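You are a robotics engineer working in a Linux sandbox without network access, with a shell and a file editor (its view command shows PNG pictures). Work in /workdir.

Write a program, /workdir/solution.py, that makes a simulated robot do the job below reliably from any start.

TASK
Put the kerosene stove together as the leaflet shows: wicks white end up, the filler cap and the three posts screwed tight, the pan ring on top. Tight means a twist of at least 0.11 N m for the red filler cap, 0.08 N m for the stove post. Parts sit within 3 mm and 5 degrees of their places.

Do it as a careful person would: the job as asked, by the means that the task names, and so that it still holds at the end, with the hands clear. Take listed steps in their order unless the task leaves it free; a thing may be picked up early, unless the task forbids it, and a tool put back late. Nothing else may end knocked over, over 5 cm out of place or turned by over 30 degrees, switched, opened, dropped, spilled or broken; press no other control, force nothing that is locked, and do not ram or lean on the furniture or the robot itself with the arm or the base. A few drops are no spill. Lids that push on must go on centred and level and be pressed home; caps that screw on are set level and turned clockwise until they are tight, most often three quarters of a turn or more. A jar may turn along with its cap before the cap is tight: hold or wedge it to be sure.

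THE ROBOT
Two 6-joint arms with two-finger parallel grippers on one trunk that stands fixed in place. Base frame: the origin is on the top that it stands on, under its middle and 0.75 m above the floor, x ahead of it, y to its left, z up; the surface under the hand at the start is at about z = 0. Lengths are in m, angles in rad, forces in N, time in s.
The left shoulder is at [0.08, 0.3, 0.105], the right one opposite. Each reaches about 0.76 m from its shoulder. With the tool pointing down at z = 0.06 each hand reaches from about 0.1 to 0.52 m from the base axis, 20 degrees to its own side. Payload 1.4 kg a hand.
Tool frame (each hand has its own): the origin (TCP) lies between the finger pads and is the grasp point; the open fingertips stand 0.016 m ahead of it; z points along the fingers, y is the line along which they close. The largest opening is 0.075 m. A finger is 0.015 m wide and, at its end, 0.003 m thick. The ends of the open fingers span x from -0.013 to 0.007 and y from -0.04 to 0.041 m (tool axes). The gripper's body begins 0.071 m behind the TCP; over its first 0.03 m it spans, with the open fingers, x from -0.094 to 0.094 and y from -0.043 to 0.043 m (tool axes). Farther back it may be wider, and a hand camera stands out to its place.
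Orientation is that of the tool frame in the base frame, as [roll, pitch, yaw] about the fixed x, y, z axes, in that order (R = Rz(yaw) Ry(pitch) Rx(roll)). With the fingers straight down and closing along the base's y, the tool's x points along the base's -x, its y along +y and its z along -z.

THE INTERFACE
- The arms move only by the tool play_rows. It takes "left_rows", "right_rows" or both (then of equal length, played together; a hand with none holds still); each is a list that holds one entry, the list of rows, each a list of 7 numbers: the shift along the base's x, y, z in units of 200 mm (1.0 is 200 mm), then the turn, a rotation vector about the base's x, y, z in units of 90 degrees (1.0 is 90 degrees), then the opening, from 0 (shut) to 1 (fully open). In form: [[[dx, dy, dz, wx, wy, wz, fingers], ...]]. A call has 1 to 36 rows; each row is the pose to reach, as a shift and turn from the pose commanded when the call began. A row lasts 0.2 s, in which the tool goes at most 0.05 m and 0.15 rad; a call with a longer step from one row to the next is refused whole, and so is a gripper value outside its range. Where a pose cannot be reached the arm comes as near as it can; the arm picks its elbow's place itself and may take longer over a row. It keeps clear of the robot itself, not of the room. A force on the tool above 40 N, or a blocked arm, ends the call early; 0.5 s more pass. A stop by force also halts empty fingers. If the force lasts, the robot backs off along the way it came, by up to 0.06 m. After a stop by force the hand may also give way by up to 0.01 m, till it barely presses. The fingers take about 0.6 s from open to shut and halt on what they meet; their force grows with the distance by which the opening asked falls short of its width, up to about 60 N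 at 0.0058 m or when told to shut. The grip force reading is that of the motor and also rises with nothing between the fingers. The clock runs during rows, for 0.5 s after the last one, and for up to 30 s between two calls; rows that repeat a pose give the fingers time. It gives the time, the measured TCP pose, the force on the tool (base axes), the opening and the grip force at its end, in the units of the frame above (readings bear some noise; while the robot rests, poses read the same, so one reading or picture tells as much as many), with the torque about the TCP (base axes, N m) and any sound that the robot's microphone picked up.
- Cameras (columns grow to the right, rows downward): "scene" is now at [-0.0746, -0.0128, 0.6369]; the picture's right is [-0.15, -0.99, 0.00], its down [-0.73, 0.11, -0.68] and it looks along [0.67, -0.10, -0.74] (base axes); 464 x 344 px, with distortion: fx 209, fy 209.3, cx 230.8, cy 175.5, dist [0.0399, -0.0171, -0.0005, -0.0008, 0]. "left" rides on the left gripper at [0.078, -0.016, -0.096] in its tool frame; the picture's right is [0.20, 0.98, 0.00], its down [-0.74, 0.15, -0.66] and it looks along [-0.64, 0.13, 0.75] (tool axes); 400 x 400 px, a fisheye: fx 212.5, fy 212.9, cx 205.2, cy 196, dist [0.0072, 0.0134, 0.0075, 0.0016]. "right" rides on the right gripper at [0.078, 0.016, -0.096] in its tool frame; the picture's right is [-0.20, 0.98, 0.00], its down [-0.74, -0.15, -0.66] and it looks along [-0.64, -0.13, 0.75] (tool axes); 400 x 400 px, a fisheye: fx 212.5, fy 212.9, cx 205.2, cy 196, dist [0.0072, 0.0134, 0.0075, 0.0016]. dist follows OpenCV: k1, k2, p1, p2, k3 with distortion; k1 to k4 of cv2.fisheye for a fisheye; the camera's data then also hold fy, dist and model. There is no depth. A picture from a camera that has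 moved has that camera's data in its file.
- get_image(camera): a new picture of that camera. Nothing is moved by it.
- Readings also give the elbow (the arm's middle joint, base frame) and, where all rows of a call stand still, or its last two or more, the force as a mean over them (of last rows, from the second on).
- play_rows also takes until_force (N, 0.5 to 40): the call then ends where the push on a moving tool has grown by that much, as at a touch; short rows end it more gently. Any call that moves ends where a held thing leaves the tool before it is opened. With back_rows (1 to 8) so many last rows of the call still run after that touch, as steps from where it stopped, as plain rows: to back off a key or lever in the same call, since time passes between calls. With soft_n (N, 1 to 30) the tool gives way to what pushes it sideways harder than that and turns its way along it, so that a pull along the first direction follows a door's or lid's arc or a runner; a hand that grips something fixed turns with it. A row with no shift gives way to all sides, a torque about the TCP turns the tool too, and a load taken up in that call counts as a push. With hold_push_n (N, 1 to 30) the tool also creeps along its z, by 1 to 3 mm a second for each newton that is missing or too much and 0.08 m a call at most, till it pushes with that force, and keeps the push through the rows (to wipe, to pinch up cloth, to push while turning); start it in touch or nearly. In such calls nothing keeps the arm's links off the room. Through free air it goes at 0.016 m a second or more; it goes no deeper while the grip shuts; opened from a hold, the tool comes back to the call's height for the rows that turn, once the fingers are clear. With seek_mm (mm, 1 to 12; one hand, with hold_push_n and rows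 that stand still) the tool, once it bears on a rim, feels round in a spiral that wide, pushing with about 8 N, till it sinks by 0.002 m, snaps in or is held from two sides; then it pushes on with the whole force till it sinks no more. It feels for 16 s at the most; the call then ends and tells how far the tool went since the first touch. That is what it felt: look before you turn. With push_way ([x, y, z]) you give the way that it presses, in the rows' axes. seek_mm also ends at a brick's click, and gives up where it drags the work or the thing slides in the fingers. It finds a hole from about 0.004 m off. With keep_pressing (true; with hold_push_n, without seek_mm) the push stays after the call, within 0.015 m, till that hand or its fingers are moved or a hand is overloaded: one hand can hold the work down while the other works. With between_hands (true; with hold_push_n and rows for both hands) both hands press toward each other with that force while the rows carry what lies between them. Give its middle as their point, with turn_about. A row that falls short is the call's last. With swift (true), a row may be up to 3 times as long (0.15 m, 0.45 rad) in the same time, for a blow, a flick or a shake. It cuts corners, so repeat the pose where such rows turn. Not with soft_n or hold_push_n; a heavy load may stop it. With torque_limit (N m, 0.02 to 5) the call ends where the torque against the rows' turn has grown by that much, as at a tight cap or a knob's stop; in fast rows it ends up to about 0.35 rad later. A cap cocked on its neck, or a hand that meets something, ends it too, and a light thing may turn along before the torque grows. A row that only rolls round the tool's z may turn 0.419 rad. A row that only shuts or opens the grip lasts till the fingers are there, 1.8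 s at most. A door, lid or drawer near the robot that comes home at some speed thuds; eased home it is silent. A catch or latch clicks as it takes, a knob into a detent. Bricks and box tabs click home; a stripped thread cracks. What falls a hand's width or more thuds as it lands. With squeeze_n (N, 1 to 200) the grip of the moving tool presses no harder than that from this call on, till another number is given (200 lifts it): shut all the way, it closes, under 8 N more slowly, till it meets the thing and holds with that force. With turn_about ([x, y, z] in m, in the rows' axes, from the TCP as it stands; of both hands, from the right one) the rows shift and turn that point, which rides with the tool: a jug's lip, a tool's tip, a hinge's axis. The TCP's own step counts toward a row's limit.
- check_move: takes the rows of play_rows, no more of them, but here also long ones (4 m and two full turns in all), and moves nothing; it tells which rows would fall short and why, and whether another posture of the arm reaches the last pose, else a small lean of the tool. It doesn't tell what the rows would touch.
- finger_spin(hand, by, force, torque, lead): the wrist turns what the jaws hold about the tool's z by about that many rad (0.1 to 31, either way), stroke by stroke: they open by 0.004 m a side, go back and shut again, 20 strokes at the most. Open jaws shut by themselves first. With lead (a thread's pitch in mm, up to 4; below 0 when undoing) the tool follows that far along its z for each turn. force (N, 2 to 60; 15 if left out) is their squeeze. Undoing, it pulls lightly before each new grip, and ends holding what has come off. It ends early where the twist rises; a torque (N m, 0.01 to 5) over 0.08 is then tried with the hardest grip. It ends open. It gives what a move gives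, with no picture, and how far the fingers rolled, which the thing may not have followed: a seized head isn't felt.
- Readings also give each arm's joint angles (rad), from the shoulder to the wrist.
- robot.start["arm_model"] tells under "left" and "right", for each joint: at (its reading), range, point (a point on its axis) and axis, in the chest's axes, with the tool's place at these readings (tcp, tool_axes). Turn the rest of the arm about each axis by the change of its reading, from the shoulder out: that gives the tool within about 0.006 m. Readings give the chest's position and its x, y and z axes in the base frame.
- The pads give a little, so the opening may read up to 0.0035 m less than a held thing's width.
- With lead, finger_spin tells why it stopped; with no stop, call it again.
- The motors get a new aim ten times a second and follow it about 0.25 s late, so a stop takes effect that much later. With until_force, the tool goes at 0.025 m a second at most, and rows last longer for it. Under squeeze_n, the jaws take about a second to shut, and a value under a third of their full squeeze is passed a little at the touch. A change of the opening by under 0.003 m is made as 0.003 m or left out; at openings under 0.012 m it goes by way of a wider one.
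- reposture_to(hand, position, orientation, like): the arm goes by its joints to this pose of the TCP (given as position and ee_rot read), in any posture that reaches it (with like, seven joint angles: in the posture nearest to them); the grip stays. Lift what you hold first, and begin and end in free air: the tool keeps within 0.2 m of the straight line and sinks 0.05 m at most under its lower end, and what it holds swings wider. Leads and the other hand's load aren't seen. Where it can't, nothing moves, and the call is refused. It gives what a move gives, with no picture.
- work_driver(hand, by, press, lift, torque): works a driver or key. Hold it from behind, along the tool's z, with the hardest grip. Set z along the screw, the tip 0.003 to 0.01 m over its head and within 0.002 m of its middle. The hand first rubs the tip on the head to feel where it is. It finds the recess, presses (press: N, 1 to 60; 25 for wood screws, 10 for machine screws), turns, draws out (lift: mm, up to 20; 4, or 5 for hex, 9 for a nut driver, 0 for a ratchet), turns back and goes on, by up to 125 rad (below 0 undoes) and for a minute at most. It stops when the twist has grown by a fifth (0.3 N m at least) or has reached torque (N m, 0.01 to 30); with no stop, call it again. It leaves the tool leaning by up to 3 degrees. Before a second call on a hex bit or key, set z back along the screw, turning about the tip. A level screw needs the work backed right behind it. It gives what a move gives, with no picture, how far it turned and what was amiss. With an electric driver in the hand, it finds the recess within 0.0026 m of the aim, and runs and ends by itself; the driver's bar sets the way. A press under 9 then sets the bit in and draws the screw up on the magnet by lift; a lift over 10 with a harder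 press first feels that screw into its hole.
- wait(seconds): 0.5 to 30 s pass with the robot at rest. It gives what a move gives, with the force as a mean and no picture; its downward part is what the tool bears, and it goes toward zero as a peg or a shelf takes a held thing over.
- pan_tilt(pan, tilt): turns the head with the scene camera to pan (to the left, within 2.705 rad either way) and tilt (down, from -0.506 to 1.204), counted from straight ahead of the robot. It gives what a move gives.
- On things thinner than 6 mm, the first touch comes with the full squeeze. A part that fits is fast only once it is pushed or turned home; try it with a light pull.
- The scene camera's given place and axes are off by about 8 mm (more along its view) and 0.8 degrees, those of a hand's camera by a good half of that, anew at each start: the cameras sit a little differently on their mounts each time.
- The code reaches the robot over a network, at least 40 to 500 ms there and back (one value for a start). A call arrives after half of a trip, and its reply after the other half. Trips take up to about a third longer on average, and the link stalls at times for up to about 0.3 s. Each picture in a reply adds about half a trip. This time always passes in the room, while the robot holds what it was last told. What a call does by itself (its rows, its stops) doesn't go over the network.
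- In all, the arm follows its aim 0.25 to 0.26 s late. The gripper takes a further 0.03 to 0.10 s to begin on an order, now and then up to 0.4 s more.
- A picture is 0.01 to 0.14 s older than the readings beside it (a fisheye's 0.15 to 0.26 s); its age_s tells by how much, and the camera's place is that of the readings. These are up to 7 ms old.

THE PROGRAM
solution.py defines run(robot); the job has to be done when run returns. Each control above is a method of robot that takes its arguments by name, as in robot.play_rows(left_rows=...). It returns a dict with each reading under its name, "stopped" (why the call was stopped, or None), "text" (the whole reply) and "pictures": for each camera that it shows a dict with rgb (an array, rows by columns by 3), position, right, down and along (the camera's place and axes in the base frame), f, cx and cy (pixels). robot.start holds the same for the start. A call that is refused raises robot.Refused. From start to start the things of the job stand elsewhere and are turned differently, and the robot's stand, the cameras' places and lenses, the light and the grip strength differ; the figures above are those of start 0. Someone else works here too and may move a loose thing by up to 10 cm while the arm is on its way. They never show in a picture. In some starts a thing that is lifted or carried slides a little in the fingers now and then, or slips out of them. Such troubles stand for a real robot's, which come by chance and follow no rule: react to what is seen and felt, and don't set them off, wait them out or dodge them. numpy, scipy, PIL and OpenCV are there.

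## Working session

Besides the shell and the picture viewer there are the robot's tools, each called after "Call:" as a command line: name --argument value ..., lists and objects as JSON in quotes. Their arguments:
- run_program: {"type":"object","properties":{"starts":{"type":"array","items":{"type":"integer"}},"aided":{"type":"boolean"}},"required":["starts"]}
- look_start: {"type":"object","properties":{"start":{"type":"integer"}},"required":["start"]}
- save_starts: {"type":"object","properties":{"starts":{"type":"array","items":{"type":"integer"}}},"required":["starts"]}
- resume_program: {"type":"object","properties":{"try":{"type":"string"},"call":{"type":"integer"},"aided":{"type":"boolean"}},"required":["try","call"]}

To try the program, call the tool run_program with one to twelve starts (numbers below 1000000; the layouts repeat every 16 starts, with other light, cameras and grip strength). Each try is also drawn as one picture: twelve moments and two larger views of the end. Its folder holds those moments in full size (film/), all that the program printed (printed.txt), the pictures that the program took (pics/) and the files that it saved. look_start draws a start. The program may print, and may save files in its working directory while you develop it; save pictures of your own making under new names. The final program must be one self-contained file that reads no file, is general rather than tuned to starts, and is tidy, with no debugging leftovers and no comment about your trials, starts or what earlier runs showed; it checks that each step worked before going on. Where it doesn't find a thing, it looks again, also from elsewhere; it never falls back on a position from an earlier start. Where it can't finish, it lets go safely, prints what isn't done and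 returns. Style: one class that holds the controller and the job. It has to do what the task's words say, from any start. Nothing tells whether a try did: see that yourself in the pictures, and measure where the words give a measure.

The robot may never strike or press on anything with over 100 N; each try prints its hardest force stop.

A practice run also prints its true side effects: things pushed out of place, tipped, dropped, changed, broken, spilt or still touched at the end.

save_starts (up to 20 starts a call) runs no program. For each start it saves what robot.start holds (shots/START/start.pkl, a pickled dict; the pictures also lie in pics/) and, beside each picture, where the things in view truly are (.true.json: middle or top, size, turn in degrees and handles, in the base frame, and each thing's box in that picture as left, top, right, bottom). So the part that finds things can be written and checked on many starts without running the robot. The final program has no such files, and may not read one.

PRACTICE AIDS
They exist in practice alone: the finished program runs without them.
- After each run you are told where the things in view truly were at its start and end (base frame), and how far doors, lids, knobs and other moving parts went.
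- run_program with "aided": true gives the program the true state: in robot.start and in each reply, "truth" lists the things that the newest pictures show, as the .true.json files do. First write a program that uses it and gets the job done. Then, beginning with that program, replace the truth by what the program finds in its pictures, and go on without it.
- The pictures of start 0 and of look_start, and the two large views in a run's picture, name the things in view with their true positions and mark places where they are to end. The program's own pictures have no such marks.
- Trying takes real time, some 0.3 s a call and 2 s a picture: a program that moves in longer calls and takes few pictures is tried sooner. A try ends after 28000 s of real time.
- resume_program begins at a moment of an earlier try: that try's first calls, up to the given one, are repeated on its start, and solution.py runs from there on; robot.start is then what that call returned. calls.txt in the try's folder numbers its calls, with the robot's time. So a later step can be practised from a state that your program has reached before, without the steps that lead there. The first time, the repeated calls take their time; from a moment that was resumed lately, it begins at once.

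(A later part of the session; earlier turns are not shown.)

```bash
cd /workdir && ls src dev && wc -l src/* && cat build.sh
```

```text
dev:
base.py
cam.py
e1.py
e2.py
e3.py
e4.py
e5.py
edge.py
ex2.py
fake.py
g1.py
g10.py
g2.py
g3.py
g4.py
g5.py
g6.py
g7.py
g8.py
g9.py
harness.py
kin.py
lg.sh
lib.py
mont.py
v.py
w.py
x1.py
x2.py
x3.py
zoom.py

src:
a_geom.py
b_shapes.py
c_fit.py
d_arm.py
e_find.py
f_parts.py
g_move.py
h_look.py
i_hand.py
  152 src/a_geom.py
   78 src/b_shapes.py
  175 src/c_fit.py
  133 src/d_arm.py
  134 src/e_find.py
   36 src/f_parts.py
  173 src/g_move.py
  122 src/h_look.py
  116 src/i_hand.py
 1119 total
#!/bin/sh
# build.sh [experiment file]: joins src/ into solution.py, with the dev harness if an experiment is named
cd /workdir
if [ -n "$1" ]; then cat src/[a-z]_*.py dev/harness.py "$1" > solution.py; else cat src/[a-z]_*.py > solution.py; fi
python3 -m py_compile solution.py && rm -rf __pycache__
```

```bash
cd /workdir && cat src/a_*.py src/b_*.py src/c_*.py
```

```text
"""Assembles the kerosene stove in the leaflet's order, guided by outlines matched in the cameras' pictures."""
from types import SimpleNamespace as Data

import cv2
import numpy as np
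from scipy.linalg import block_diag
from scipy.optimize import least_squares
from scipy.spatial.distance import cdist
from scipy.spatial.transform import Rotation

DEG = np.pi / 180
UP = np.array([0.0, 0.0, 1.0])
AXES = np.eye(6)


# Poses are 4 x 4 matrices. A move is a shift followed by a rotation vector, both in the base's axes.

def unit(v):
    return v / (np.linalg.norm(v, axis=-1, keepdims=True) + 1e-12)


def polar(radius, angle, z=0.0):
    return np.stack(np.broadcast_arrays(radius * np.cos(angle), radius * np.sin(angle), z), -1)


def turn(rotvec):
    rotvec = np.array(rotvec, float)
    return Rotation.from_rotvec(rotvec.reshape(-1, 3)).as_matrix().reshape(rotvec.shape + (3,))


def make_pose(place=(0, 0, 0), rot=np.eye(3)):
    pose = np.zeros(np.broadcast_shapes(np.shape(place)[:-1], np.shape(rot)[:-2]) + (4, 4))
    pose[..., :3, :3], pose[..., :3, 3], pose[..., 3, 3] = rot, place, 1
    return pose


def yawed(angle, place=(0, 0, 0)):
    return make_pose(place, turn(np.multiply.outer(angle, UP)))


def pointing(place, heading, pitch):
    """The tool's pose with the fingers pointing down and leaning by the pitch toward the heading."""
    return yawed(heading, place) @ make_pose(rot=turn(np.multiply.outer(np.pi - np.asarray(pitch), [0, 1, 0])))


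def spot(pose):
    return pose[..., :3, 3]


def yaw_of(pose):
    return np.arctan2(pose[..., 1, 0], pose[..., 0, 0])


def inverse(pose):
    return np.linalg.inv(pose)


def placed(pose, points):
    return points @ np.swapaxes(pose[..., :3, :3], -1, -2) + (spot(pose) if pose.ndim == 2 else spot(pose)[..., None, :])


def within(pose, points):
    return (points - spot(pose)) @ pose[:3, :3]


def moved(pose, move):
    move = np.asarray(move, float)
    return make_pose(spot(pose) + move[..., :3], turn(move[..., 3:]) @ pose[..., :3, :3])


def raised(pose, height):
    return moved(pose, np.multiply.outer(height, AXES[2]))


def move_between(start, end):
    rot = end[..., :3, :3] @ np.swapaxes(start[..., :3, :3], -1, -2)
    rotvec = Rotation.from_matrix(rot.reshape(-1, 3, 3)).as_rotvec().reshape(rot.shape[:-1])
    return np.concatenate([spot(end) - spot(start), rotvec], -1)


def grid(*axes):
    """All sums of steps along the given axes; each is (a move, half range, step)."""
    moves = np.zeros((1, 6))
    for way, span, step in axes:
        n = int(round(span / step))
        moves = (moves[:, None] + np.outer(np.arange(-n, n + 1) * step, way)).reshape(-1, 6)
    return moves


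# Pictures

def camera_pose(picture):
    axes = np.array([picture["right"], picture["down"], picture["along"]], float).T
    return make_pose(picture["position"], Rotation.from_matrix(axes).as_matrix())


def make_view(picture):
    """A picture with its camera's pose, and the edge maps used to match outlines."""
    rgb = np.asarray(picture["rgb"], np.float32)
    view = Data(pose=camera_pose(picture), rgb=rgb, smooth=cv2.GaussianBlur(rgb, (0, 0), 0.6),
                focal=np.array([picture["f"], picture["fy"]]), centre=np.array([picture["cx"], picture["cy"]]),
                dist=np.array(picture["dist"]), fisheye=picture["model"] == "fisheye")
    soft = np.sqrt(cv2.GaussianBlur(rgb, (0, 0), 0.8) + 8) * 20
    gx, gy = cv2.Sobel(soft, cv2.CV_32F, 1, 0) / 8, cv2.Sobel(soft, cv2.CV_32F, 0, 1) / 8
    xx, yy, xy = (gx * gx).sum(2), (gy * gy).sum(2), (gx * gy).sum(2)
    view.grain = np.dstack([xx - yy, 2 * xy]) / (xx + yy + 40)[..., None]
    view.free = np.zeros(rgb.shape[:2], np.uint8)
    view.free[3:-3, 3:-3] = 1
    if view.fisheye:
        v, u = np.indices(view.free.shape)
        view.free[np.hypot(u - view.centre[0], v - view.centre[1]) > 1.07 * view.focal[0]] = 0
    return view


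def to_pixels(view, local):
    k = view.dist
    if view.fisheye:
        r = np.hypot(local[..., 0], local[..., 1]) + 1e-12
        t = np.minimum(np.arctan2(r, local[..., 2]), 1.7)
        s = t * t
        flat = local[..., :2] * (t * (1 + s * (k[0] + s * (k[1] + s * (k[2] + s * k[3])))) / r)[..., None]
    else:
        depth = np.maximum(local[..., 2], 0.45 * np.hypot(local[..., 0], local[..., 1]) + 1e-6)
        x, y = local[..., 0] / depth, local[..., 1] / depth
        s = x * x + y * y
        g = 1 + s * (k[0] + s * (k[1] + s * k[4]))
        flat = np.stack([x * g + 2 * k[2] * x * y + k[3] * (s + 2 * x * x),
                         y * g + k[2] * (s + 2 * y * y) + 2 * k[3] * x * y], -1)
    return flat * view.focal + view.centre


def project(view, points):
    return to_pixels(view, within(view.pose, points))


def sample(image, pixels, how=cv2.INTER_LINEAR):
    flat = np.asarray(pixels, np.float32).reshape(-1, 2)
    padded = np.vstack([flat, np.zeros((1024 - len(flat) % 1024, 2), np.float32)]).reshape(-1, 1024, 2)
    values = cv2.remap(image, padded, None, how).reshape((-1,) + image.shape[2:])
    return values[:len(flat)].reshape(np.shape(pixels)[:-1] + image.shape[2:])


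def in_sight(view, points):
    return sample(view.free, project(view, points), cv2.INTER_NEAREST) > 0


def cover(view, corners):
    """Marks what a convex piece of the robot hides in a picture."""
    local = within(view.pose, corners)
    local = local[unit(local)[:, 2] > 0.2]
    if len(local) > 2:
        cv2.fillConvexPoly(view.free, cv2.convexHull(np.round(to_pixels(view, local)).astype(np.int32)), 0)


# The parts. Each frame has its origin under the middle of the part and its z along the part's axis.

def drum(z0, z1, r0, r1=None, bore=(0, 0), at=(0, 0), edges="bts", solid=True):
    """An upright cone or tube; edges names those that show: bottom, top, sides, inner top (i), inner bottom (j)."""
    return Data(x=at[0], y=at[1], z0=z0, z1=z1, r0=r0, r1=r1 or r0, bore0=bore[0], bore1=bore[1], edges=edges, solid=solid)


def shape(drums, lines=()):
    solids = [[d.x, d.y, d.z0, d.z1, min(d.r0, d.r1), max(d.bore0, d.bore1) or -1] for d in drums if d.solid]
    return Data(drums=drums, lines=lines, solids=np.array(solids).T,
                height=max(d.z1 for d in drums), radius=max(d.r0 for d in drums))


def fin_lines(angle):
    corners = [(0.045, 0.022), (0.104, 0.022), (0.104, 0.003)]
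    side = polar(0.002, angle + np.pi / 2)
    return [(polar(a[0], angle, a[1]) + s * side, polar(b[0], angle, b[1]) + s * side)
            for a, b in zip(corners, corners[1:]) for s in (-1, 1)]


WICK_HOLES = polar(0.0365, np.arange(6) * 60 * DEG, 0.100)
STUDS = polar(0.090, np.arange(3) * 120 * DEG, 0.0636)
NECK = polar(0.097, np.pi, 0.072)
LEVER = -50 * DEG
FINS = np.array([60, 180, 300]) * DEG
HEXAGON = polar(0.00866, np.arange(7) * 60 * DEG)
SHAPES = {
    "tank": shape([drum(0, 0.056, 0.1183, edges="ts"), drum(0.056, 0.061, 0.085, edges=""),
                   drum(0.061, 0.097, 0.043, edges=""), drum(0.097, 0.100, 0.068, edges="t"),
                   drum(0.100, 0.107, 0.058, 0.056, bore=(0.0504, 0.0527), edges="btij"),
                   drum(0.100, 0.109, 0.0245, 0.0215, edges="bt"),
                   drum(0.060, 0.072, 0.0116, bore=(0.0086, 0.0086), at=NECK, edges="tis")]
                  + [drum(0.099, 0.100, 0.0056, at=p, edges="t", solid=False) for p in WICK_HOLES]
                  + [drum(0.060, 0.0636, 0.010, at=p, edges="t") for p in STUDS]
                  + [drum(0.0636, 0.0765, 0.003, at=p, edges="ts") for p in STUDS]
                  + [drum(0.074, 0.088, 0.007, at=polar(r, LEVER), edges="") for r in (0.08, 0.093, 0.106, 0.118)]),
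    "cap": shape([drum(0, 0.016, 0.015, 0.0147)]),
    "wick": shape([drum(0, 0.052, 0.0047, edges="bs"), drum(0.052, 0.060, 0.0042, edges="ts")]),
    "narrow": shape([drum(0, 0.085, 0.0265, edges="s", solid=False), drum(0, 0.0845, 0.0274, bore=(0.0253, 0.0253), edges="bti")]),
    "wide": shape([drum(0, 0.085, 0.048, edges="s", solid=False), drum(0, 0.0846, 0.0489, bore=(0.047, 0.047), edges="bti")]),
    "shield": shape([drum(0, 0.094, 0.0618, bore=(0.0592, 0.0592), edges="btsi")]),
    "spreader": shape([drum(0, 0.008, 0.024, edges=""), drum(0.008, 0.010, 0.0308, edges="t"),
                       drum(0.013, 0.025, 0.0068)]),
    "post": shape([drum(0, 0.140, 0.0075, edges=""), drum(0.140, 0.152, 0.0035, edges="s")],
                  [(corner, corner + 0.14 * UP) for corner in HEXAGON[:6]]
                  + [(a + z * UP, b + z * UP) for a, b in zip(HEXAGON, HEXAGON[1:]) for z in (0, 0.14)]),
    "ring": shape([drum(0, 0.003, 0.1043, bore=(0.0747, 0.0747), edges="ti")]
                  + [drum(0, 0.003, 0.0042, at=p, edges="t", solid=False) for p in STUDS],
                  [line for angle in FINS for line in fin_lines(angle)]),
    "rack": shape([drum(0, 0.049, 0.022, edges="")]),
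}


def make_body(kind, pose):
    return Data(kind=kind, shape=SHAPES[kind], pose=pose)


def distance_to(bodies, points):
    """How far each point is from the nearest of the bodies; only distances under some 6 cm are exact."""
    least = np.full(len(points), 1.0)
    for body in bodies:
        local = within(body.pose, points)
        near = (np.hypot(local[:, 0], local[:, 1]) < body.shape.radius + 0.08) & (local[:, 2] < body.shape.height + 0.08)
        x, y, z0, z1, outer, bore = body.shape.solids[:, :, None]
        r, z = np.hypot(local[near, 0] - x, local[near, 1] - y), local[near, 2]
        a, b = np.maximum(r - outer, bore - r), np.maximum(z - z1, z0 - z)
        gap = np.hypot(np.maximum(a, 0), np.maximum(b, 0)) + np.minimum(np.maximum(a, b), 0)
        least[near] = np.minimum(least[near], gap.min(0))
    return least


def skin(kind):
    """Points on a part's surface, each with a radius of nothing."""
    points = [polar(d.r0, np.linspace(0, 2 * np.pi, int(4 + d.r0 * 300), endpoint=False), z) for d in SHAPES[kind].drums
              if d.solid for z in np.linspace(d.z0, d.z1, int(2 + (d.z1 - d.z0) / 0.04))]
    return np.pad(np.vstack(points), ((0, 0), (0, 1)))


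# Matching outlines to pictures

def outline(body, view, spacing):
    """Points and directions along the edges that a body could show to a camera."""
    eye = within(body.pose, spot(view.pose))
    points, ways = [np.zeros((0, 3))], [np.zeros((0, 3))]

    def steps(length, middle, least):
        n = int(np.clip(length * view.focal[0] / np.linalg.norm(eye - middle) / spacing, least, 90))
        return (np.arange(n) + 0.5) / n

    def line(a, b):
        share = steps(np.linalg.norm(b - a), (a + b) / 2, 1)
        points.append(a + np.outer(share, b - a))
        ways.append(np.tile(unit(b - a), (len(share), 1)))

    for d in body.shape.drums:
        for key, z, r in (("b", d.z0, d.r0), ("t", d.z1, d.r1), ("j", d.z0, d.bore0), ("i", d.z1, d.bore1)):
            if key in d.edges:
                angle = 2 * np.pi * steps(2 * np.pi * r, [d.x, d.y, z], 8)
                points.append(polar(r, angle, z) + [d.x, d.y, 0])
                ways.append(polar(1, angle + np.pi / 2))
        reach = np.hypot(eye[0] - d.x, eye[1] - d.y)
        if "s" in d.edges and reach > 1.1 * d.r0:
            for side in (-1, 1):
                angle = np.arctan2(eye[1] - d.y, eye[0] - d.x) + side * np.arccos(d.r0 / reach)
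                line(polar(d.r0, angle, d.z0) + [d.x, d.y, 0], polar(d.r1, angle, d.z1) + [d.x, d.y, 0])
    for a, b in body.shape.lines:
        line(a, b)
    return placed(body.pose, np.vstack(points)), np.vstack(ways) @ body.pose[:3, :3].T


def hidden(points, eye, bodies, slack=0.0004):
    """Which points lie behind one of the bodies, seen from the eye."""
    out = np.zeros(len(points), bool)
    for body in bodies:
        x, y, z0, z1, outer, bore = body.shape.solids[:, :, None]
        start = within(body.pose, points)
        way = within(body.pose, eye) - start
        rise = np.where(np.abs(way[:, 2]) < 1e-6, 1e-6, way[:, 2])
        a, b = (z0 + slack - start[:, 2]) / rise, (z1 - slack - start[:, 2]) / rise
        first, last = np.maximum(np.minimum(a, b), 0), np.minimum(np.maximum(a, b), 1)
        px, py = start[:, 0] - x, start[:, 1] - y
        nearest = np.clip(-(px * way[:, 0] + py * way[:, 1]) / (way[:, 0] ** 2 + way[:, 1] ** 2 + 1e-12), first, last)
        radius = [np.hypot(px + t * way[:, 0], py + t * way[:, 1]) for t in (nearest, first, last)]
        out |= ((first < last) & (radius[0] < outer - slack) & (np.maximum(*radius[1:]) > bore + slack)).any(0)
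    return out


def shown(body, view, world, spacing=4.0):
    """The part of a body's outline that no body hides."""
    points, ways = outline(body, view, spacing)
    keep = ~hidden(points, spot(view.pose), [body] + [other for other in world if other is not body])
    return points[keep], ways[keep]


def across(view, points, ways):
    pixels = project(view, points)
    along = unit(project(view, points + 1e-4 * ways) - pixels)
    return pixels, np.stack([-along[..., 1], along[..., 0]], -1)


def agreement(view, points, ways, changes, blur):
    """How well an outline lies on the picture's edges after each of the given changes of pose."""
    field = cv2.GaussianBlur(view.grain, (0, 0), blur) * view.free[..., None]
    total = np.zeros(len(changes))
    for i in range(0, len(changes) if len(points) else 0, 1000):
        part = changes[i:i + 1000]
        pixels, n = across(view, placed(part, points), ways @ part[:, :3, :3].transpose(0, 2, 1))
        seen = sample(field, pixels)
        total[i:i + 1000] = (seen[..., 0] * (n[..., 0] ** 2 - n[..., 1] ** 2) + 2 * seen[..., 1] * n[..., 0] * n[..., 1]).sum(1)
    return total


def support(body, poses, views, world, blur=1.0, spacing=4.0):
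    """How well the views agree with a body in each of the trial poses."""
    changes = poses @ inverse(body.pose)
    return sum(agreement(view, *shown(body, view, world, spacing), changes, blur) for view in views)


def best_pose(body, poses, views, world, blur=1.0, spacing=4.0):
    return poses[support(body, poses, views, world, blur, spacing).argmax()]


def shared_edges(view, earlier):
    """For each pixel, how much of its edge an earlier picture of the same camera has too."""
    return np.clip((view.grain * earlier.grain).sum(2) / ((view.grain ** 2).sum(2) + 0.02), 0, 1)[..., None]


def best_camera(view, poses, bodies, world, blur=1.0, spacing=6.0):
    """That of the camera's trial poses from which the bodies agree best with its picture."""
    points, ways = map(np.vstack, zip(*[shown(body, view, world, spacing) for body in bodies]))
    return poses[agreement(view, points, ways, view.pose @ inverse(poses), blur).argmax()]


def nearest_edges(view, pixels, normals, reach):
    """How far along its normal each outline point is from an edge in the picture, and that edge's strength."""
    steps = np.arange(-reach - 1, reach + 1.01, 0.25)
    side = np.c_[normals[:, 1], -normals[:, 0]]
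    spots = pixels[:, None] + normals[:, None] * steps[:, None]
    profile = sum(sample(view.smooth, spots + k * side[:, None], cv2.INTER_CUBIC) for k in (-1.2, 0, 1.2)) / 3
    slope = np.linalg.norm(profile[:, 4:] - profile[:, :-4], axis=2)
    steps = steps[3:-3]
    peak = (slope[:, 1:-1] >= slope[:, :-2]) & (slope[:, 1:-1] > slope[:, 2:])
    best = (np.sqrt(slope[:, 1:-1]) * peak * np.exp(-(steps / reach) ** 2)).argmax(1)
    row = np.arange(len(pixels))
    a, b, c = slope[row, best], slope[row, best + 1], slope[row, best + 2]
    offset = steps[best] + 0.125 * np.clip((a - c) / np.minimum(a - 2 * b + c, -1e-6), -1, 1)
    return offset, b * peak[row, best]


def spread(shift=0.0, lean=0.0, rise=None, yaw=None):
    """The covariance of a move."""
    return np.diag([shift, shift, shift if rise is None else rise, lean, lean, lean if yaw is None else yaw]) ** 2 + 1e-12 * AXES


def fit(views, bodies, spreads, world, reaches, believed=None):
    """Moves cameras and bodies together, each within its spread, until the outlines lie on the pictures' edges.

    Each body may also look a little thicker or thinner than it is. Each thing is left with the covariance of its
    pose (doubt) and the counts of its visible and matched outline points.
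    """
    things = views + bodies
    stiffness = block_diag(*[block_diag(np.linalg.inv(covariance), 0.0003 ** -2) for covariance in spreads])
    total = np.zeros((len(things), 7))
    if believed is not None:
        total[-1, :6] = move_between(believed, bodies[-1].pose)
    for reach in reaches:
        slopes, gaps, weights = [np.zeros((0, len(things), 7))], [[]], [[]]
        for v, view in enumerate(views):
            for b, body in enumerate(bodies, len(views)):
                points, ways = shown(body, view, world)
                keep = in_sight(view, points)
                points = points[keep]
                outward = unit(within(body.pose, points) * [1, 1, 0]) @ body.pose[:3, :3].T * (body.kind != "tank")
                points = points + total[b, 6] * outward
                pixels, normals = across(view, points, ways[keep])
                gap, strength = nearest_edges(view, pixels, normals, reach)
                pull = np.stack([((project(view, points + 1e-5 * e) - pixels) * normals).sum(1) for e in np.eye(3)], 1) / 1e-5
                slope = np.zeros((len(points), len(things), 7))
                slope[:, v, :6] = -np.c_[pull, np.cross(points - spot(view.pose), pull)]
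                slope[:, b] = np.c_[pull, np.cross(points - spot(body.pose), pull), (pull * outward).sum(1)]
                slopes.append(slope)
                gaps.append(gap)
                weights.append(np.clip((strength - 3) / 10, 0, 1))
        slopes, gaps, weights = np.vstack(slopes).reshape(-1, total.size), np.concatenate(gaps), np.concatenate(weights)
        step = np.zeros(total.size)
        for k in range(6):
            trust = weights / (1 + ((gaps - slopes @ step) / (reach * (0.6 if k < 2 else 0.3))) ** 2) / 0.8 ** 2
            normal = (slopes.T * trust) @ slopes + stiffness
            step = np.linalg.solve(normal, (slopes.T * trust) @ gaps - stiffness @ total.ravel())
        total += step.reshape(-1, 7)
        for thing, move in zip(things, step.reshape(-1, 7)):
            thing.pose = moved(thing.pose, move[:6])
    good = (np.abs(gaps - slopes @ step) < 0.8) & (weights > 0.2)
    doubt = np.linalg.inv(normal)
    for i, thing in enumerate(things):
        own = slice(7 * i, 7 * i + 6)
        mine = slopes[:, own].any(1)
        thing.doubt, thing.visible, thing.matched = doubt[own, own], mine.sum(), good[mine].sum()


def track(body, views, world, covariance):
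    """Finds a body near its believed pose: tries many poses, closer and closer, then fits the best of them."""
    believed, root, best = body.pose, np.linalg.cholesky(covariance), np.zeros(6)
    spacing = np.clip(60 * np.sqrt(body.shape.radius * body.shape.height) + 2, 3, 7)
    scatter = np.random.default_rng(0).normal(size=(4, 4000, 6)) * np.linspace(0, 1, 4000)[:, None] ** 0.3
    for steps, scale, blur in zip(scatter, (2.5, 1.2, 0.5, 0.2), (1.8, 1.3, 1.0, 0.8)):
        trials = best + scale * steps
        poses = moved(believed, trials @ root.T)
        choice = (support(body, poses, views, world, blur, spacing) - 1.5 * np.log1p((trials ** 2).sum(1) / 3)).argmax()
        best, body.pose = trials[choice], poses[choice]
    fit(views, [body], [spread()] * len(views) + [covariance * max(1, best @ best / 6)], world, (2.5, 2, 1.5, 1.5), believed)
```

```bash
cd /workdir && cat src/d_*.py src/e_*.py src/f_*.py
```

```text
# The arms. Joint angles are always as read; true_chain() tells where they really put the arm.

FULL_GAP = 0.075
FRICTION = np.array([0.007, 0.020, 0.016, 0.015, 0.016, 0.017])
STICTION = np.array([0.010, 0.016, 0.016, 0.013, 0.008, 0.007])
KICK_SCATTER = np.array([0.004, 0.002, 0.002, 0.0015, 0.001, 0.001])
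# An arm's errors: the joints' offsets, their sag for each metre of lever, the camera's seat and the base's seat.
USUAL_ERRORS = np.array([[0] * 6, [0, 0.03, 0, 0.15, 0.1, 0], [0] * 6, [0] * 6])
ERROR_SPREAD = np.array([[0.04, 0.06, 0.08, 0.08, 0.05, 0.05], [0, 0.05, 0.05, 0.1, 0.1, 0],
                         [0.004] * 3 + [0.009] * 3, [0.02, 0.02, 0.01, 0.008, 0.008, 0]])
# A finger's cross-sections in the tool frame: z, x of the front and back edges, y of the inner and outer faces.
FINGER = np.array([[0.016, 0.004, -0.007, 0, 0.003], [0.008, 0.004, -0.014, 0, 0.004], [0, 0.004, -0.022, 0, 0.0055],
                   [-0.011, 0.004, -0.033, 0, 0.008], [-0.022, 0.004, -0.045, 0.001, 0.012],
                   [-0.035, 0.004, -0.06, 0.002, 0.018], [-0.048, 0.004, -0.07, 0.003, 0.025],
                   [-0.06, 0.004, -0.075, 0.004, 0.028]])
# The rest of the left hand as balls (x, y, z, radius); the right one is its mirror image.
PALM = np.array([[x, y, -0.076, 0.018] for x in (-0.01, -0.04, -0.068) for y in (-0.03, 0, 0.03)]
                + [[-0.045, 0, z, 0.033] for z in (-0.105, -0.135, -0.17)]
                + [[x, -0.01, -0.122, 0.013] for x in (0, 0.025, 0.05)] + [[0.083, -0.016, -0.11, 0.021]])


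def read_pose(reply, hand):
    return make_pose(reply[hand + "_position"], Rotation.from_euler("xyz", reply[hand + "_ee_rot"]).as_matrix())


def make_arm(start, hand):
    model = {key: np.array(value, float) for key, value in start["arm_model"][hand].items()}
    chest = make_pose(start["chest position"], np.array(start["chest axes"]).T)
    used = np.linalg.norm(model["axis"], axis=1) > 0.5
    arm = Data(hand=hand, side=1 if hand == "left" else -1, rest=model["at"][used], limits=model["range"][used].T,
               pivots=placed(chest, model["point"][used]), axes=unit(model["axis"][used]) @ chest[:3, :3].T,
               tool=chest @ make_pose(model["tcp"], Rotation.from_matrix(model["tool_axes"].T).as_matrix()),
               mount=inverse(read_pose(start, hand)) @ camera_pose(start["pictures"][hand]),
               errors=USUAL_ERRORS, sightings=[], bias=np.eye(4), caution=0.0, droop=np.zeros(6),
               stiction=np.array([STICTION] * 2), gap=start[hand + "_finger_gap"], held=None, grip=None)
    screws = np.zeros((6, 4, 4))
    screws[:, :3, :3] = np.cross(np.eye(3), arm.axes[:, None])
    screws[:, :3, 3] = np.cross(arm.pivots, arm.axes)
    arm.screws = screws
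    arm.q = arm.aim = joints_for(arm, read_pose(start, hand), arm.rest, as_read=True)[0]
    arm.opening = arm.ordered = min(arm.gap, FULL_GAP)
    return arm


def chain(arm, q):
    """The tool's pose, the joints' pivots and the joints' axes for any stack of joint angles."""
    angle = (q - arm.rest)[..., None, None]
    steps = np.eye(4) + np.sin(angle) * arm.screws + (1 - np.cos(angle)) * (arm.screws @ arm.screws)
    for j in range(1, 6):
        steps[..., j, :, :] = steps[..., j - 1, :, :] @ steps[..., j, :, :]
    rots = steps[..., :3, :3]
    return steps[..., 5, :, :] @ arm.tool, (rots @ arm.pivots[..., None])[..., 0] + spot(steps), (rots @ arm.axes[..., None])[..., 0]


def true_chain(arm, q):
    pose, pivots, axes = chain(arm, q)
    weight = 0.4 * spot(pose) + 0.6 * pivots[..., 5, :]
    pose, pivots, axes = chain(arm, q + arm.errors[0] - arm.errors[1] * np.cross(axes, weight[..., None, :] - pivots)[..., 2])
    base = arm.bias @ moved(make_pose(arm.pivots[0]), arm.errors[3]) @ make_pose(-arm.pivots[0])
    return base @ pose, placed(base, pivots), axes @ base[:3, :3].T


def tool_pose(arm, q=None):
    return true_chain(arm, arm.q if q is None else q)[0]


def eye_pose(arm, q=None):
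    return tool_pose(arm, q) @ moved(arm.mount, arm.errors[2])


def jacobian(point, pivots, axes):
    return np.swapaxes(np.concatenate([np.cross(axes, point[..., None, :] - pivots), axes], -1), -1, -2)


def joints_for(arm, poses, seed=None, as_read=False):
    """The joint angles for a stack of tool poses, and how far they stay from the joints' limits (negative: out of reach)."""
    q = np.broadcast_to(arm.rest if seed is None else seed, poses.shape[:-2] + (6,)).copy()
    if seed is None:
        wrist = placed(poses, np.array([[-0.045, 0, -0.17]]))[..., 0, :] - arm.pivots[0]
        q[..., 0] = np.arctan2(wrist[..., 1], wrist[..., 0]) * arm.axes[0, 2]
    for _ in range(25):
        now, pivots, axes = (chain if as_read else true_chain)(arm, q)
        miss, slope = move_between(now, poses), jacobian(spot(now), pivots, axes)
        if np.abs(miss).max() < 1e-5:
            break
        back = np.swapaxes(slope, -1, -2)
        step = (back @ np.linalg.solve(slope @ back + 1e-4 * AXES, miss[..., None]))[..., 0]
        q += step / np.maximum(1, np.abs(step).max(-1, keepdims=True) / 0.4)
    margin = np.minimum(q - arm.limits[0], arm.limits[1] - q).min(-1)
    return q, np.where(np.abs(miss).max(-1) < 5e-4, margin, -1.0)


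def finger_points(gap, side):
    """Balls (x, y, z, radius) that stand for one finger, in the tool frame."""
    return np.array([[x, side * (gap / 2 + (inner + outer) / 2), z, (outer - inner) / 2]
                     for z, front, back, inner, outer in FINGER for half in [min(outer - inner, front - back) / 2]
                     for x in np.linspace(front - half, back + half, int(2 + (front - back) / 0.018))])


def hand_balls(arm, gap):
    return np.vstack([finger_points(gap, -1), finger_points(gap, 1), PALM * [1, arm.side, 1, 1]])


def arm_balls(arm, q, local):
    """The middles and radii of the given balls that ride on the tool, and of balls along the forearm and wrist."""
    pose, pivots, _ = true_chain(arm, q)
    forearm = [pivots[..., 2, :] + share * (pivots[..., 3, :] - pivots[..., 2, :]) for share in (0, 0.33, 0.67, 1)]
    links = np.stack(forearm + [pivots[..., 4, :]], -2)
    return np.concatenate([placed(pose, local[:, :3]), links], -2), np.r_[local[:, 3], [0.05] * 5]


def self_room(arm, q):
    """How far the hand and its camera are from where the robot stops them for fear of its own upper arm."""
    pose, pivots, _ = chain(arm, q)
    points = placed(pose, np.array([[0.083, -0.016 * arm.side, -0.11], [-0.045, 0, -0.064]])) - pivots[..., 1:2, :]
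    link = pivots[..., 2:3, :] - pivots[..., 1:2, :]
    share = np.clip((points * link).sum(-1) / (link ** 2).sum(-1), 0, 1)
    return (np.linalg.norm(points - share[..., None] * link, axis=-1) - [0.065, 0.128]).min(-1)


def hand_pieces(arm):
    """The corners of convex pieces that enclose the hand, in the base frame."""
    pose, margin = tool_pose(arm), 0.002
    for side in (-1, 1):
        corners = np.array([[[x, side * (arm.gap / 2 + y), z + margin] for x in (front + margin, back - margin)
                             for y in (inner - margin, outer + margin)] for z, front, back, inner, outer in FINGER])
        for a, b in zip(corners, corners[1:]):
            yield placed(pose, np.vstack([a, b]))
    ball = unit(grid(*[(axis, 1, 1) for axis in AXES[:3]])[:, :3])
    for middle, radius in zip(*arm_balls(arm, arm.q, PALM[:-4] * [1, arm.side, 1, 1])):
        yield middle + 1.25 * radius * ball


# Finding things

BOARD_LEVEL = 0.009
RACK_LEVEL = 0.027
SYMMETRY = {"post": 60 * DEG, "ring": 120 * DEG}


def board_grid(step):
    """Places on the work top within reach of the arms."""
    return grid((AXES[0], 0.27, step), (AXES[1], 0.52, step))[:, :3] + [0.37, 0, 0]


def find_tank(view):
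    """The tank as the scene camera shows it: a green ring round a burner that isn't green."""
    red, green, blue = cv2.GaussianBlur(view.rgb, (0, 0), 1).transpose(2, 0, 1)
    paint = np.clip((green - 1.05 * red) / (green + 10) * 5, 0, 1) * (green > 0.85 * blue)
    places = board_grid(0.006) + BOARD_LEVEL * UP
    ring = np.linspace(0, 2 * np.pi, 24, endpoint=False)
    top, burner, beside = [sample(paint, project(view, places[:, None] + polar(r, ring, z))).mean(1)
                           for r, z in ((0.102, 0.058), (0.045, 0.1), (0.15, 0.03))]
    score = top - burner - beside
    if score.max() < 0.2:
        return None
    tank = make_body("tank", make_pose(places[score.argmax()]))
    tank.pose = best_pose(tank, moved(tank.pose, grid((AXES[0], 0.016, 0.002), (AXES[1], 0.016, 0.002))), [view], [], 0.7, 2)
    tank.pose = best_yaw(tank, [view], np.pi, 2)
    fit([view], [tank], [spread(), spread(0.005, rise=0.005, yaw=0.05)], [], (2, 1.5, 1.5))
    tank.pose[2, 3] = BOARD_LEVEL
    return tank


def best_yaw(body, views, span, spacing):
    trials = [make_body(body.kind, body.pose @ yawed(angle)) for angle in np.arange(-span, span, 2 * DEG)]
    scores = [sum(agreement(view, *shown(trial, view, [], spacing), np.eye(4)[None], 0.7)[0] for view in views) for trial in trials]
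    return trials[np.argmax(scores)].pose


def register(view, marks, world, span):
    """Corrects a camera's pose, which may be off by the given angle, by the tank and other marks; tells whether it could."""
    right, down = np.pad(view.pose[:3, :2].T, ((0, 0), (3, 0)))
    moves = grid((right, span, 0.5 * DEG), (down, span, 0.5 * DEG), (AXES[2], 0.1 * span, 0.01))
    spreads = [spread(0.2 * span, 0.5 * span)] + [spread()] * len(marks)
    view.pose = best_camera(view, moved(view.pose, moves), marks, world, 1.2)
    fit([view], marks, spreads, world, (5, 4, 3, 3, 2))
    round_tank = marks[0].pose @ yawed(np.arange(-2 * span, 2 * span, 0.5 * DEG)) @ inverse(marks[0].pose)
    view.pose = best_camera(view, round_tank @ view.pose, marks, world, 0.8, 3)
    fit([view], marks, spreads, world, (3, 2, 2, 1.5, 1.5))
    return view.matched > max(80, 0.5 * view.visible)


def scan(kind, views, world, places):
    """For each place, how well the views agree with an upright part there."""
    score = np.zeros(len(places))
    tiles = np.round(places[:, :2] / 0.08) @ [1, 100]
    for tile in np.unique(tiles):
        mine = tiles == tile
        body = make_body(kind, make_pose(places[mine].mean(0)))
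        count = 20
        for view in views:
            points, ways = shown(body, view, world, 5 + 70 * body.shape.radius)
            visible = in_sight(view, points).sum()
            if visible > 0.3 * len(points):
                score[mine] += agreement(view, points, ways, make_pose(places[mine] - spot(body.pose)), 1.5)
                count += visible
        score[mine] /= count ** 0.75
    return score


def white_tips(views, world, places):
    """For each place, how clearly the views show an upright wick there: a white end on a brass tube."""
    total, count = np.zeros(len(places)), 0.12 * len(views)
    for view in views:
        colour = np.log(view.smooth + 15)
        side = 0.0085 * unit(np.cross(places - spot(view.pose), UP))
        tip, tube, left, right = [sample(colour, project(view, places + z * UP + s * side)).T
                                  for z, s in ((0.058, 0), (0.044, 0), (0.058, -1), (0.058, 1))]
        contrast = np.min([tip[2] - tube[2], tip[2] - left[2], tip[2] - right[2], tube[0] - tube[2] - tip[0] + tip[2]], 0)
        seen = in_sight(view, places + 0.055 * UP) & ~hidden(places + 0.055 * UP, spot(view.pose), world)
        total += seen * np.clip(contrast / 0.35, 0, 1)
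        count += seen
    return total / count


def certainty(body, views, world):
    """How clearly the views show a part where it is believed to be; over 0.4 or so, it is there."""
    if body.kind == "wick":
        return white_tips(views, [other for other in world if other is not body], spot(body.pose)[None])[0]
    visible = sum(in_sight(view, shown(body, view, world)[0]).sum() for view in views)
    return support(body, body.pose[None], views, world, 0.7)[0] / (visible + 10)


def refine(body, views, world, span):
    """Corrects the place of an upright part, which may be off by the given distance."""
    trials = moved(body.pose, grid((AXES[0], span, 0.001), (AXES[1], span, 0.001)))
    score = support(body, trials, views, world, 0.8, 3)
    if body.kind == "wick":
        score *= 0.2 + white_tips(views, [other for other in world if other is not body], spot(trials))
    body.pose = trials[score.argmax()]
    if body.kind in SYMMETRY:
        body.pose = best_yaw(body, views, SYMMETRY[body.kind] / 2, 3)
    fit(views, [body], [spread(0.001 * (len(views) > 1)) for _ in views] + [spread(0.003, rise=0, yaw=0.03)], world, (3, 2, 1.5))


def find_parts(kind, count, views, world):
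    """Up to so many parts of a kind that stand on the board, or in the rack."""
    size, racked = SHAPES[kind].radius, kind == "wick"
    places = board_grid(0.0025 if racked else 0.004) + (BOARD_LEVEL + RACK_LEVEL * racked) * UP
    places = places[distance_to([body for body in world if body.kind != "rack"], places + 0.01 * UP) > min(0.8 * size + 0.004, 0.05)]
    score = white_tips(views, world, places) if racked else scan(kind, views, world, places)
    found = []
    for _ in range(count + 3):
        body = make_body(kind, make_pose(places[score.argmax()]))
        score[np.linalg.norm(places - spot(body.pose), axis=1) < size + 0.018] = -1
        refine(body, [Data(**vars(view)) for view in views], world + found, 0.004)
        body.certainty = certainty(body, views, world + found)
        if body.certainty > 0.35:
            found.append(body)
        if len(found) == count:
            break
    return found


def calibrate(arm):
    """Finds an arm's errors from its sightings, the joint angles at which its camera's pose is known."""
    q, poses, doubts = map(np.array, zip(*arm.sightings))
    scales = np.linalg.inv(np.linalg.cholesky(doubts + spread(0.0006, 0.002)))

    def misfit(x):
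        arm.errors = USUAL_ERRORS + x.reshape(4, 6) * ERROR_SPREAD
        return np.r_[x, (scales @ move_between(eye_pose(arm, q), poses)[..., None]).ravel()]

    misfit(least_squares(misfit, np.zeros(24), loss="soft_l1", f_scale=2, ftol=1e-4).x)


# Where the hands look from at first: degrees aside of the tank, then the rest of StoveBuilder.posture's arguments.
LOOKOUTS = [(0, 0.27, 0.25, 27, 0, 0), (-14, 0.34, 0.27, 35, 30, 0), (0, 0.37, 0.21, 22, 0, -30),
            (14, 0.40, 0.26, 33, -25, 25), (38, 0.36, 0.22, 25, -35, 0), (45, 0.22, 0.20, 15, -20, 0)]
# Where they look from for a missing thing: degrees outward of straight ahead, reach, height and pitch.
SEARCH_POSTS = [(aside, *rest) for aside in (-55, -30, -5, 20) for rest in ((0.19, 0.19, 12), (0.26, 0.25, 27), (0.35, 0.22, 24))]
# The point between the fingertips that holds things, in the tool frame.
PINCH = np.array([-0.003, 0, 0.008])


def way_of_holding(name, height, width, opening, pitches, levels, play, wall=0.0, thread=0.0, squeeze=35):
    """How a part is held and put in its place.

    It is pinched at a height, on its axis or on its wall. The levels are those of its foot above the board: where it
    is brought to, where it meets its guide, where the hand stops lowering it and where it is seated.
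    """
    over, entry, rest, seat = levels
    return Data(name=name, height=height, width=width, opening=opening, pitches=np.array(pitches) * DEG, over=over,
                entry=entry, rest=rest, seat=seat, play=play, wall=wall, thread=thread, squeeze=squeeze)


HOLDS = {
    "cap": way_of_holding("filler cap", 0.013, 0.029, 0.044, (3, 10, 18, 26), (0.1, 0.072, 0.066, 0.059), 0.0008, thread=0.0019),
    "wick": way_of_holding("wick", 0.046, 0.009, 0.024, (20, 25, 30), (0.128, 0.1, 0.076, 0.06), 0.0006),
    "narrow": way_of_holding("narrow sleeve", 0.074, 0.055, 0.073, (22, 28, 34), (0.145, 0.109, 0.1, 0.1), 0.0012),
    "wide": way_of_holding("wide sleeve", 0.076, 0.002, 0.022, (34, 39, 45), (0.2, 0.107, 0.1, 0.1), 0.0012, wall=0.048),
    "spreader": way_of_holding("flame spreader", 0.021, 0.013, 0.030, (22, 28, 34), (0.215, 0.185, 0.177, 0.177), 0.001),
    "post": way_of_holding("post", 0.124, 0.015, 0.034, (28, 35, 42, 50), (0.105, 0.0765, 0.069, 0.0636), 0.0007, thread=0.00125),
    "shield": way_of_holding("heat shield", 0.086, 0.002, 0.022, (42, 46, 50), (0.228, 0.107, 0.1, 0.1), 0.0012, wall=0.0605),
    "ring": way_of_holding("pan ring", 0.014, 0.004, 0.024, (30, 35, 40), (0.243, 0.2156, 0.2036, 0.2036), 0.0007, squeeze=60),
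}
# The leaflet's steps: each part and its place on the tank.
STEPS = ([("cap", NECK)] + [("wick", WICK_HOLES[i]) for i in (5, 0, 4, 1, 3, 2)]
         + [(kind, np.zeros(3)) for kind in ("narrow", "wide", "spreader")]
         + [("post", stud) for stud in STUDS] + [(kind, np.zeros(3)) for kind in ("shield", "ring")])
```

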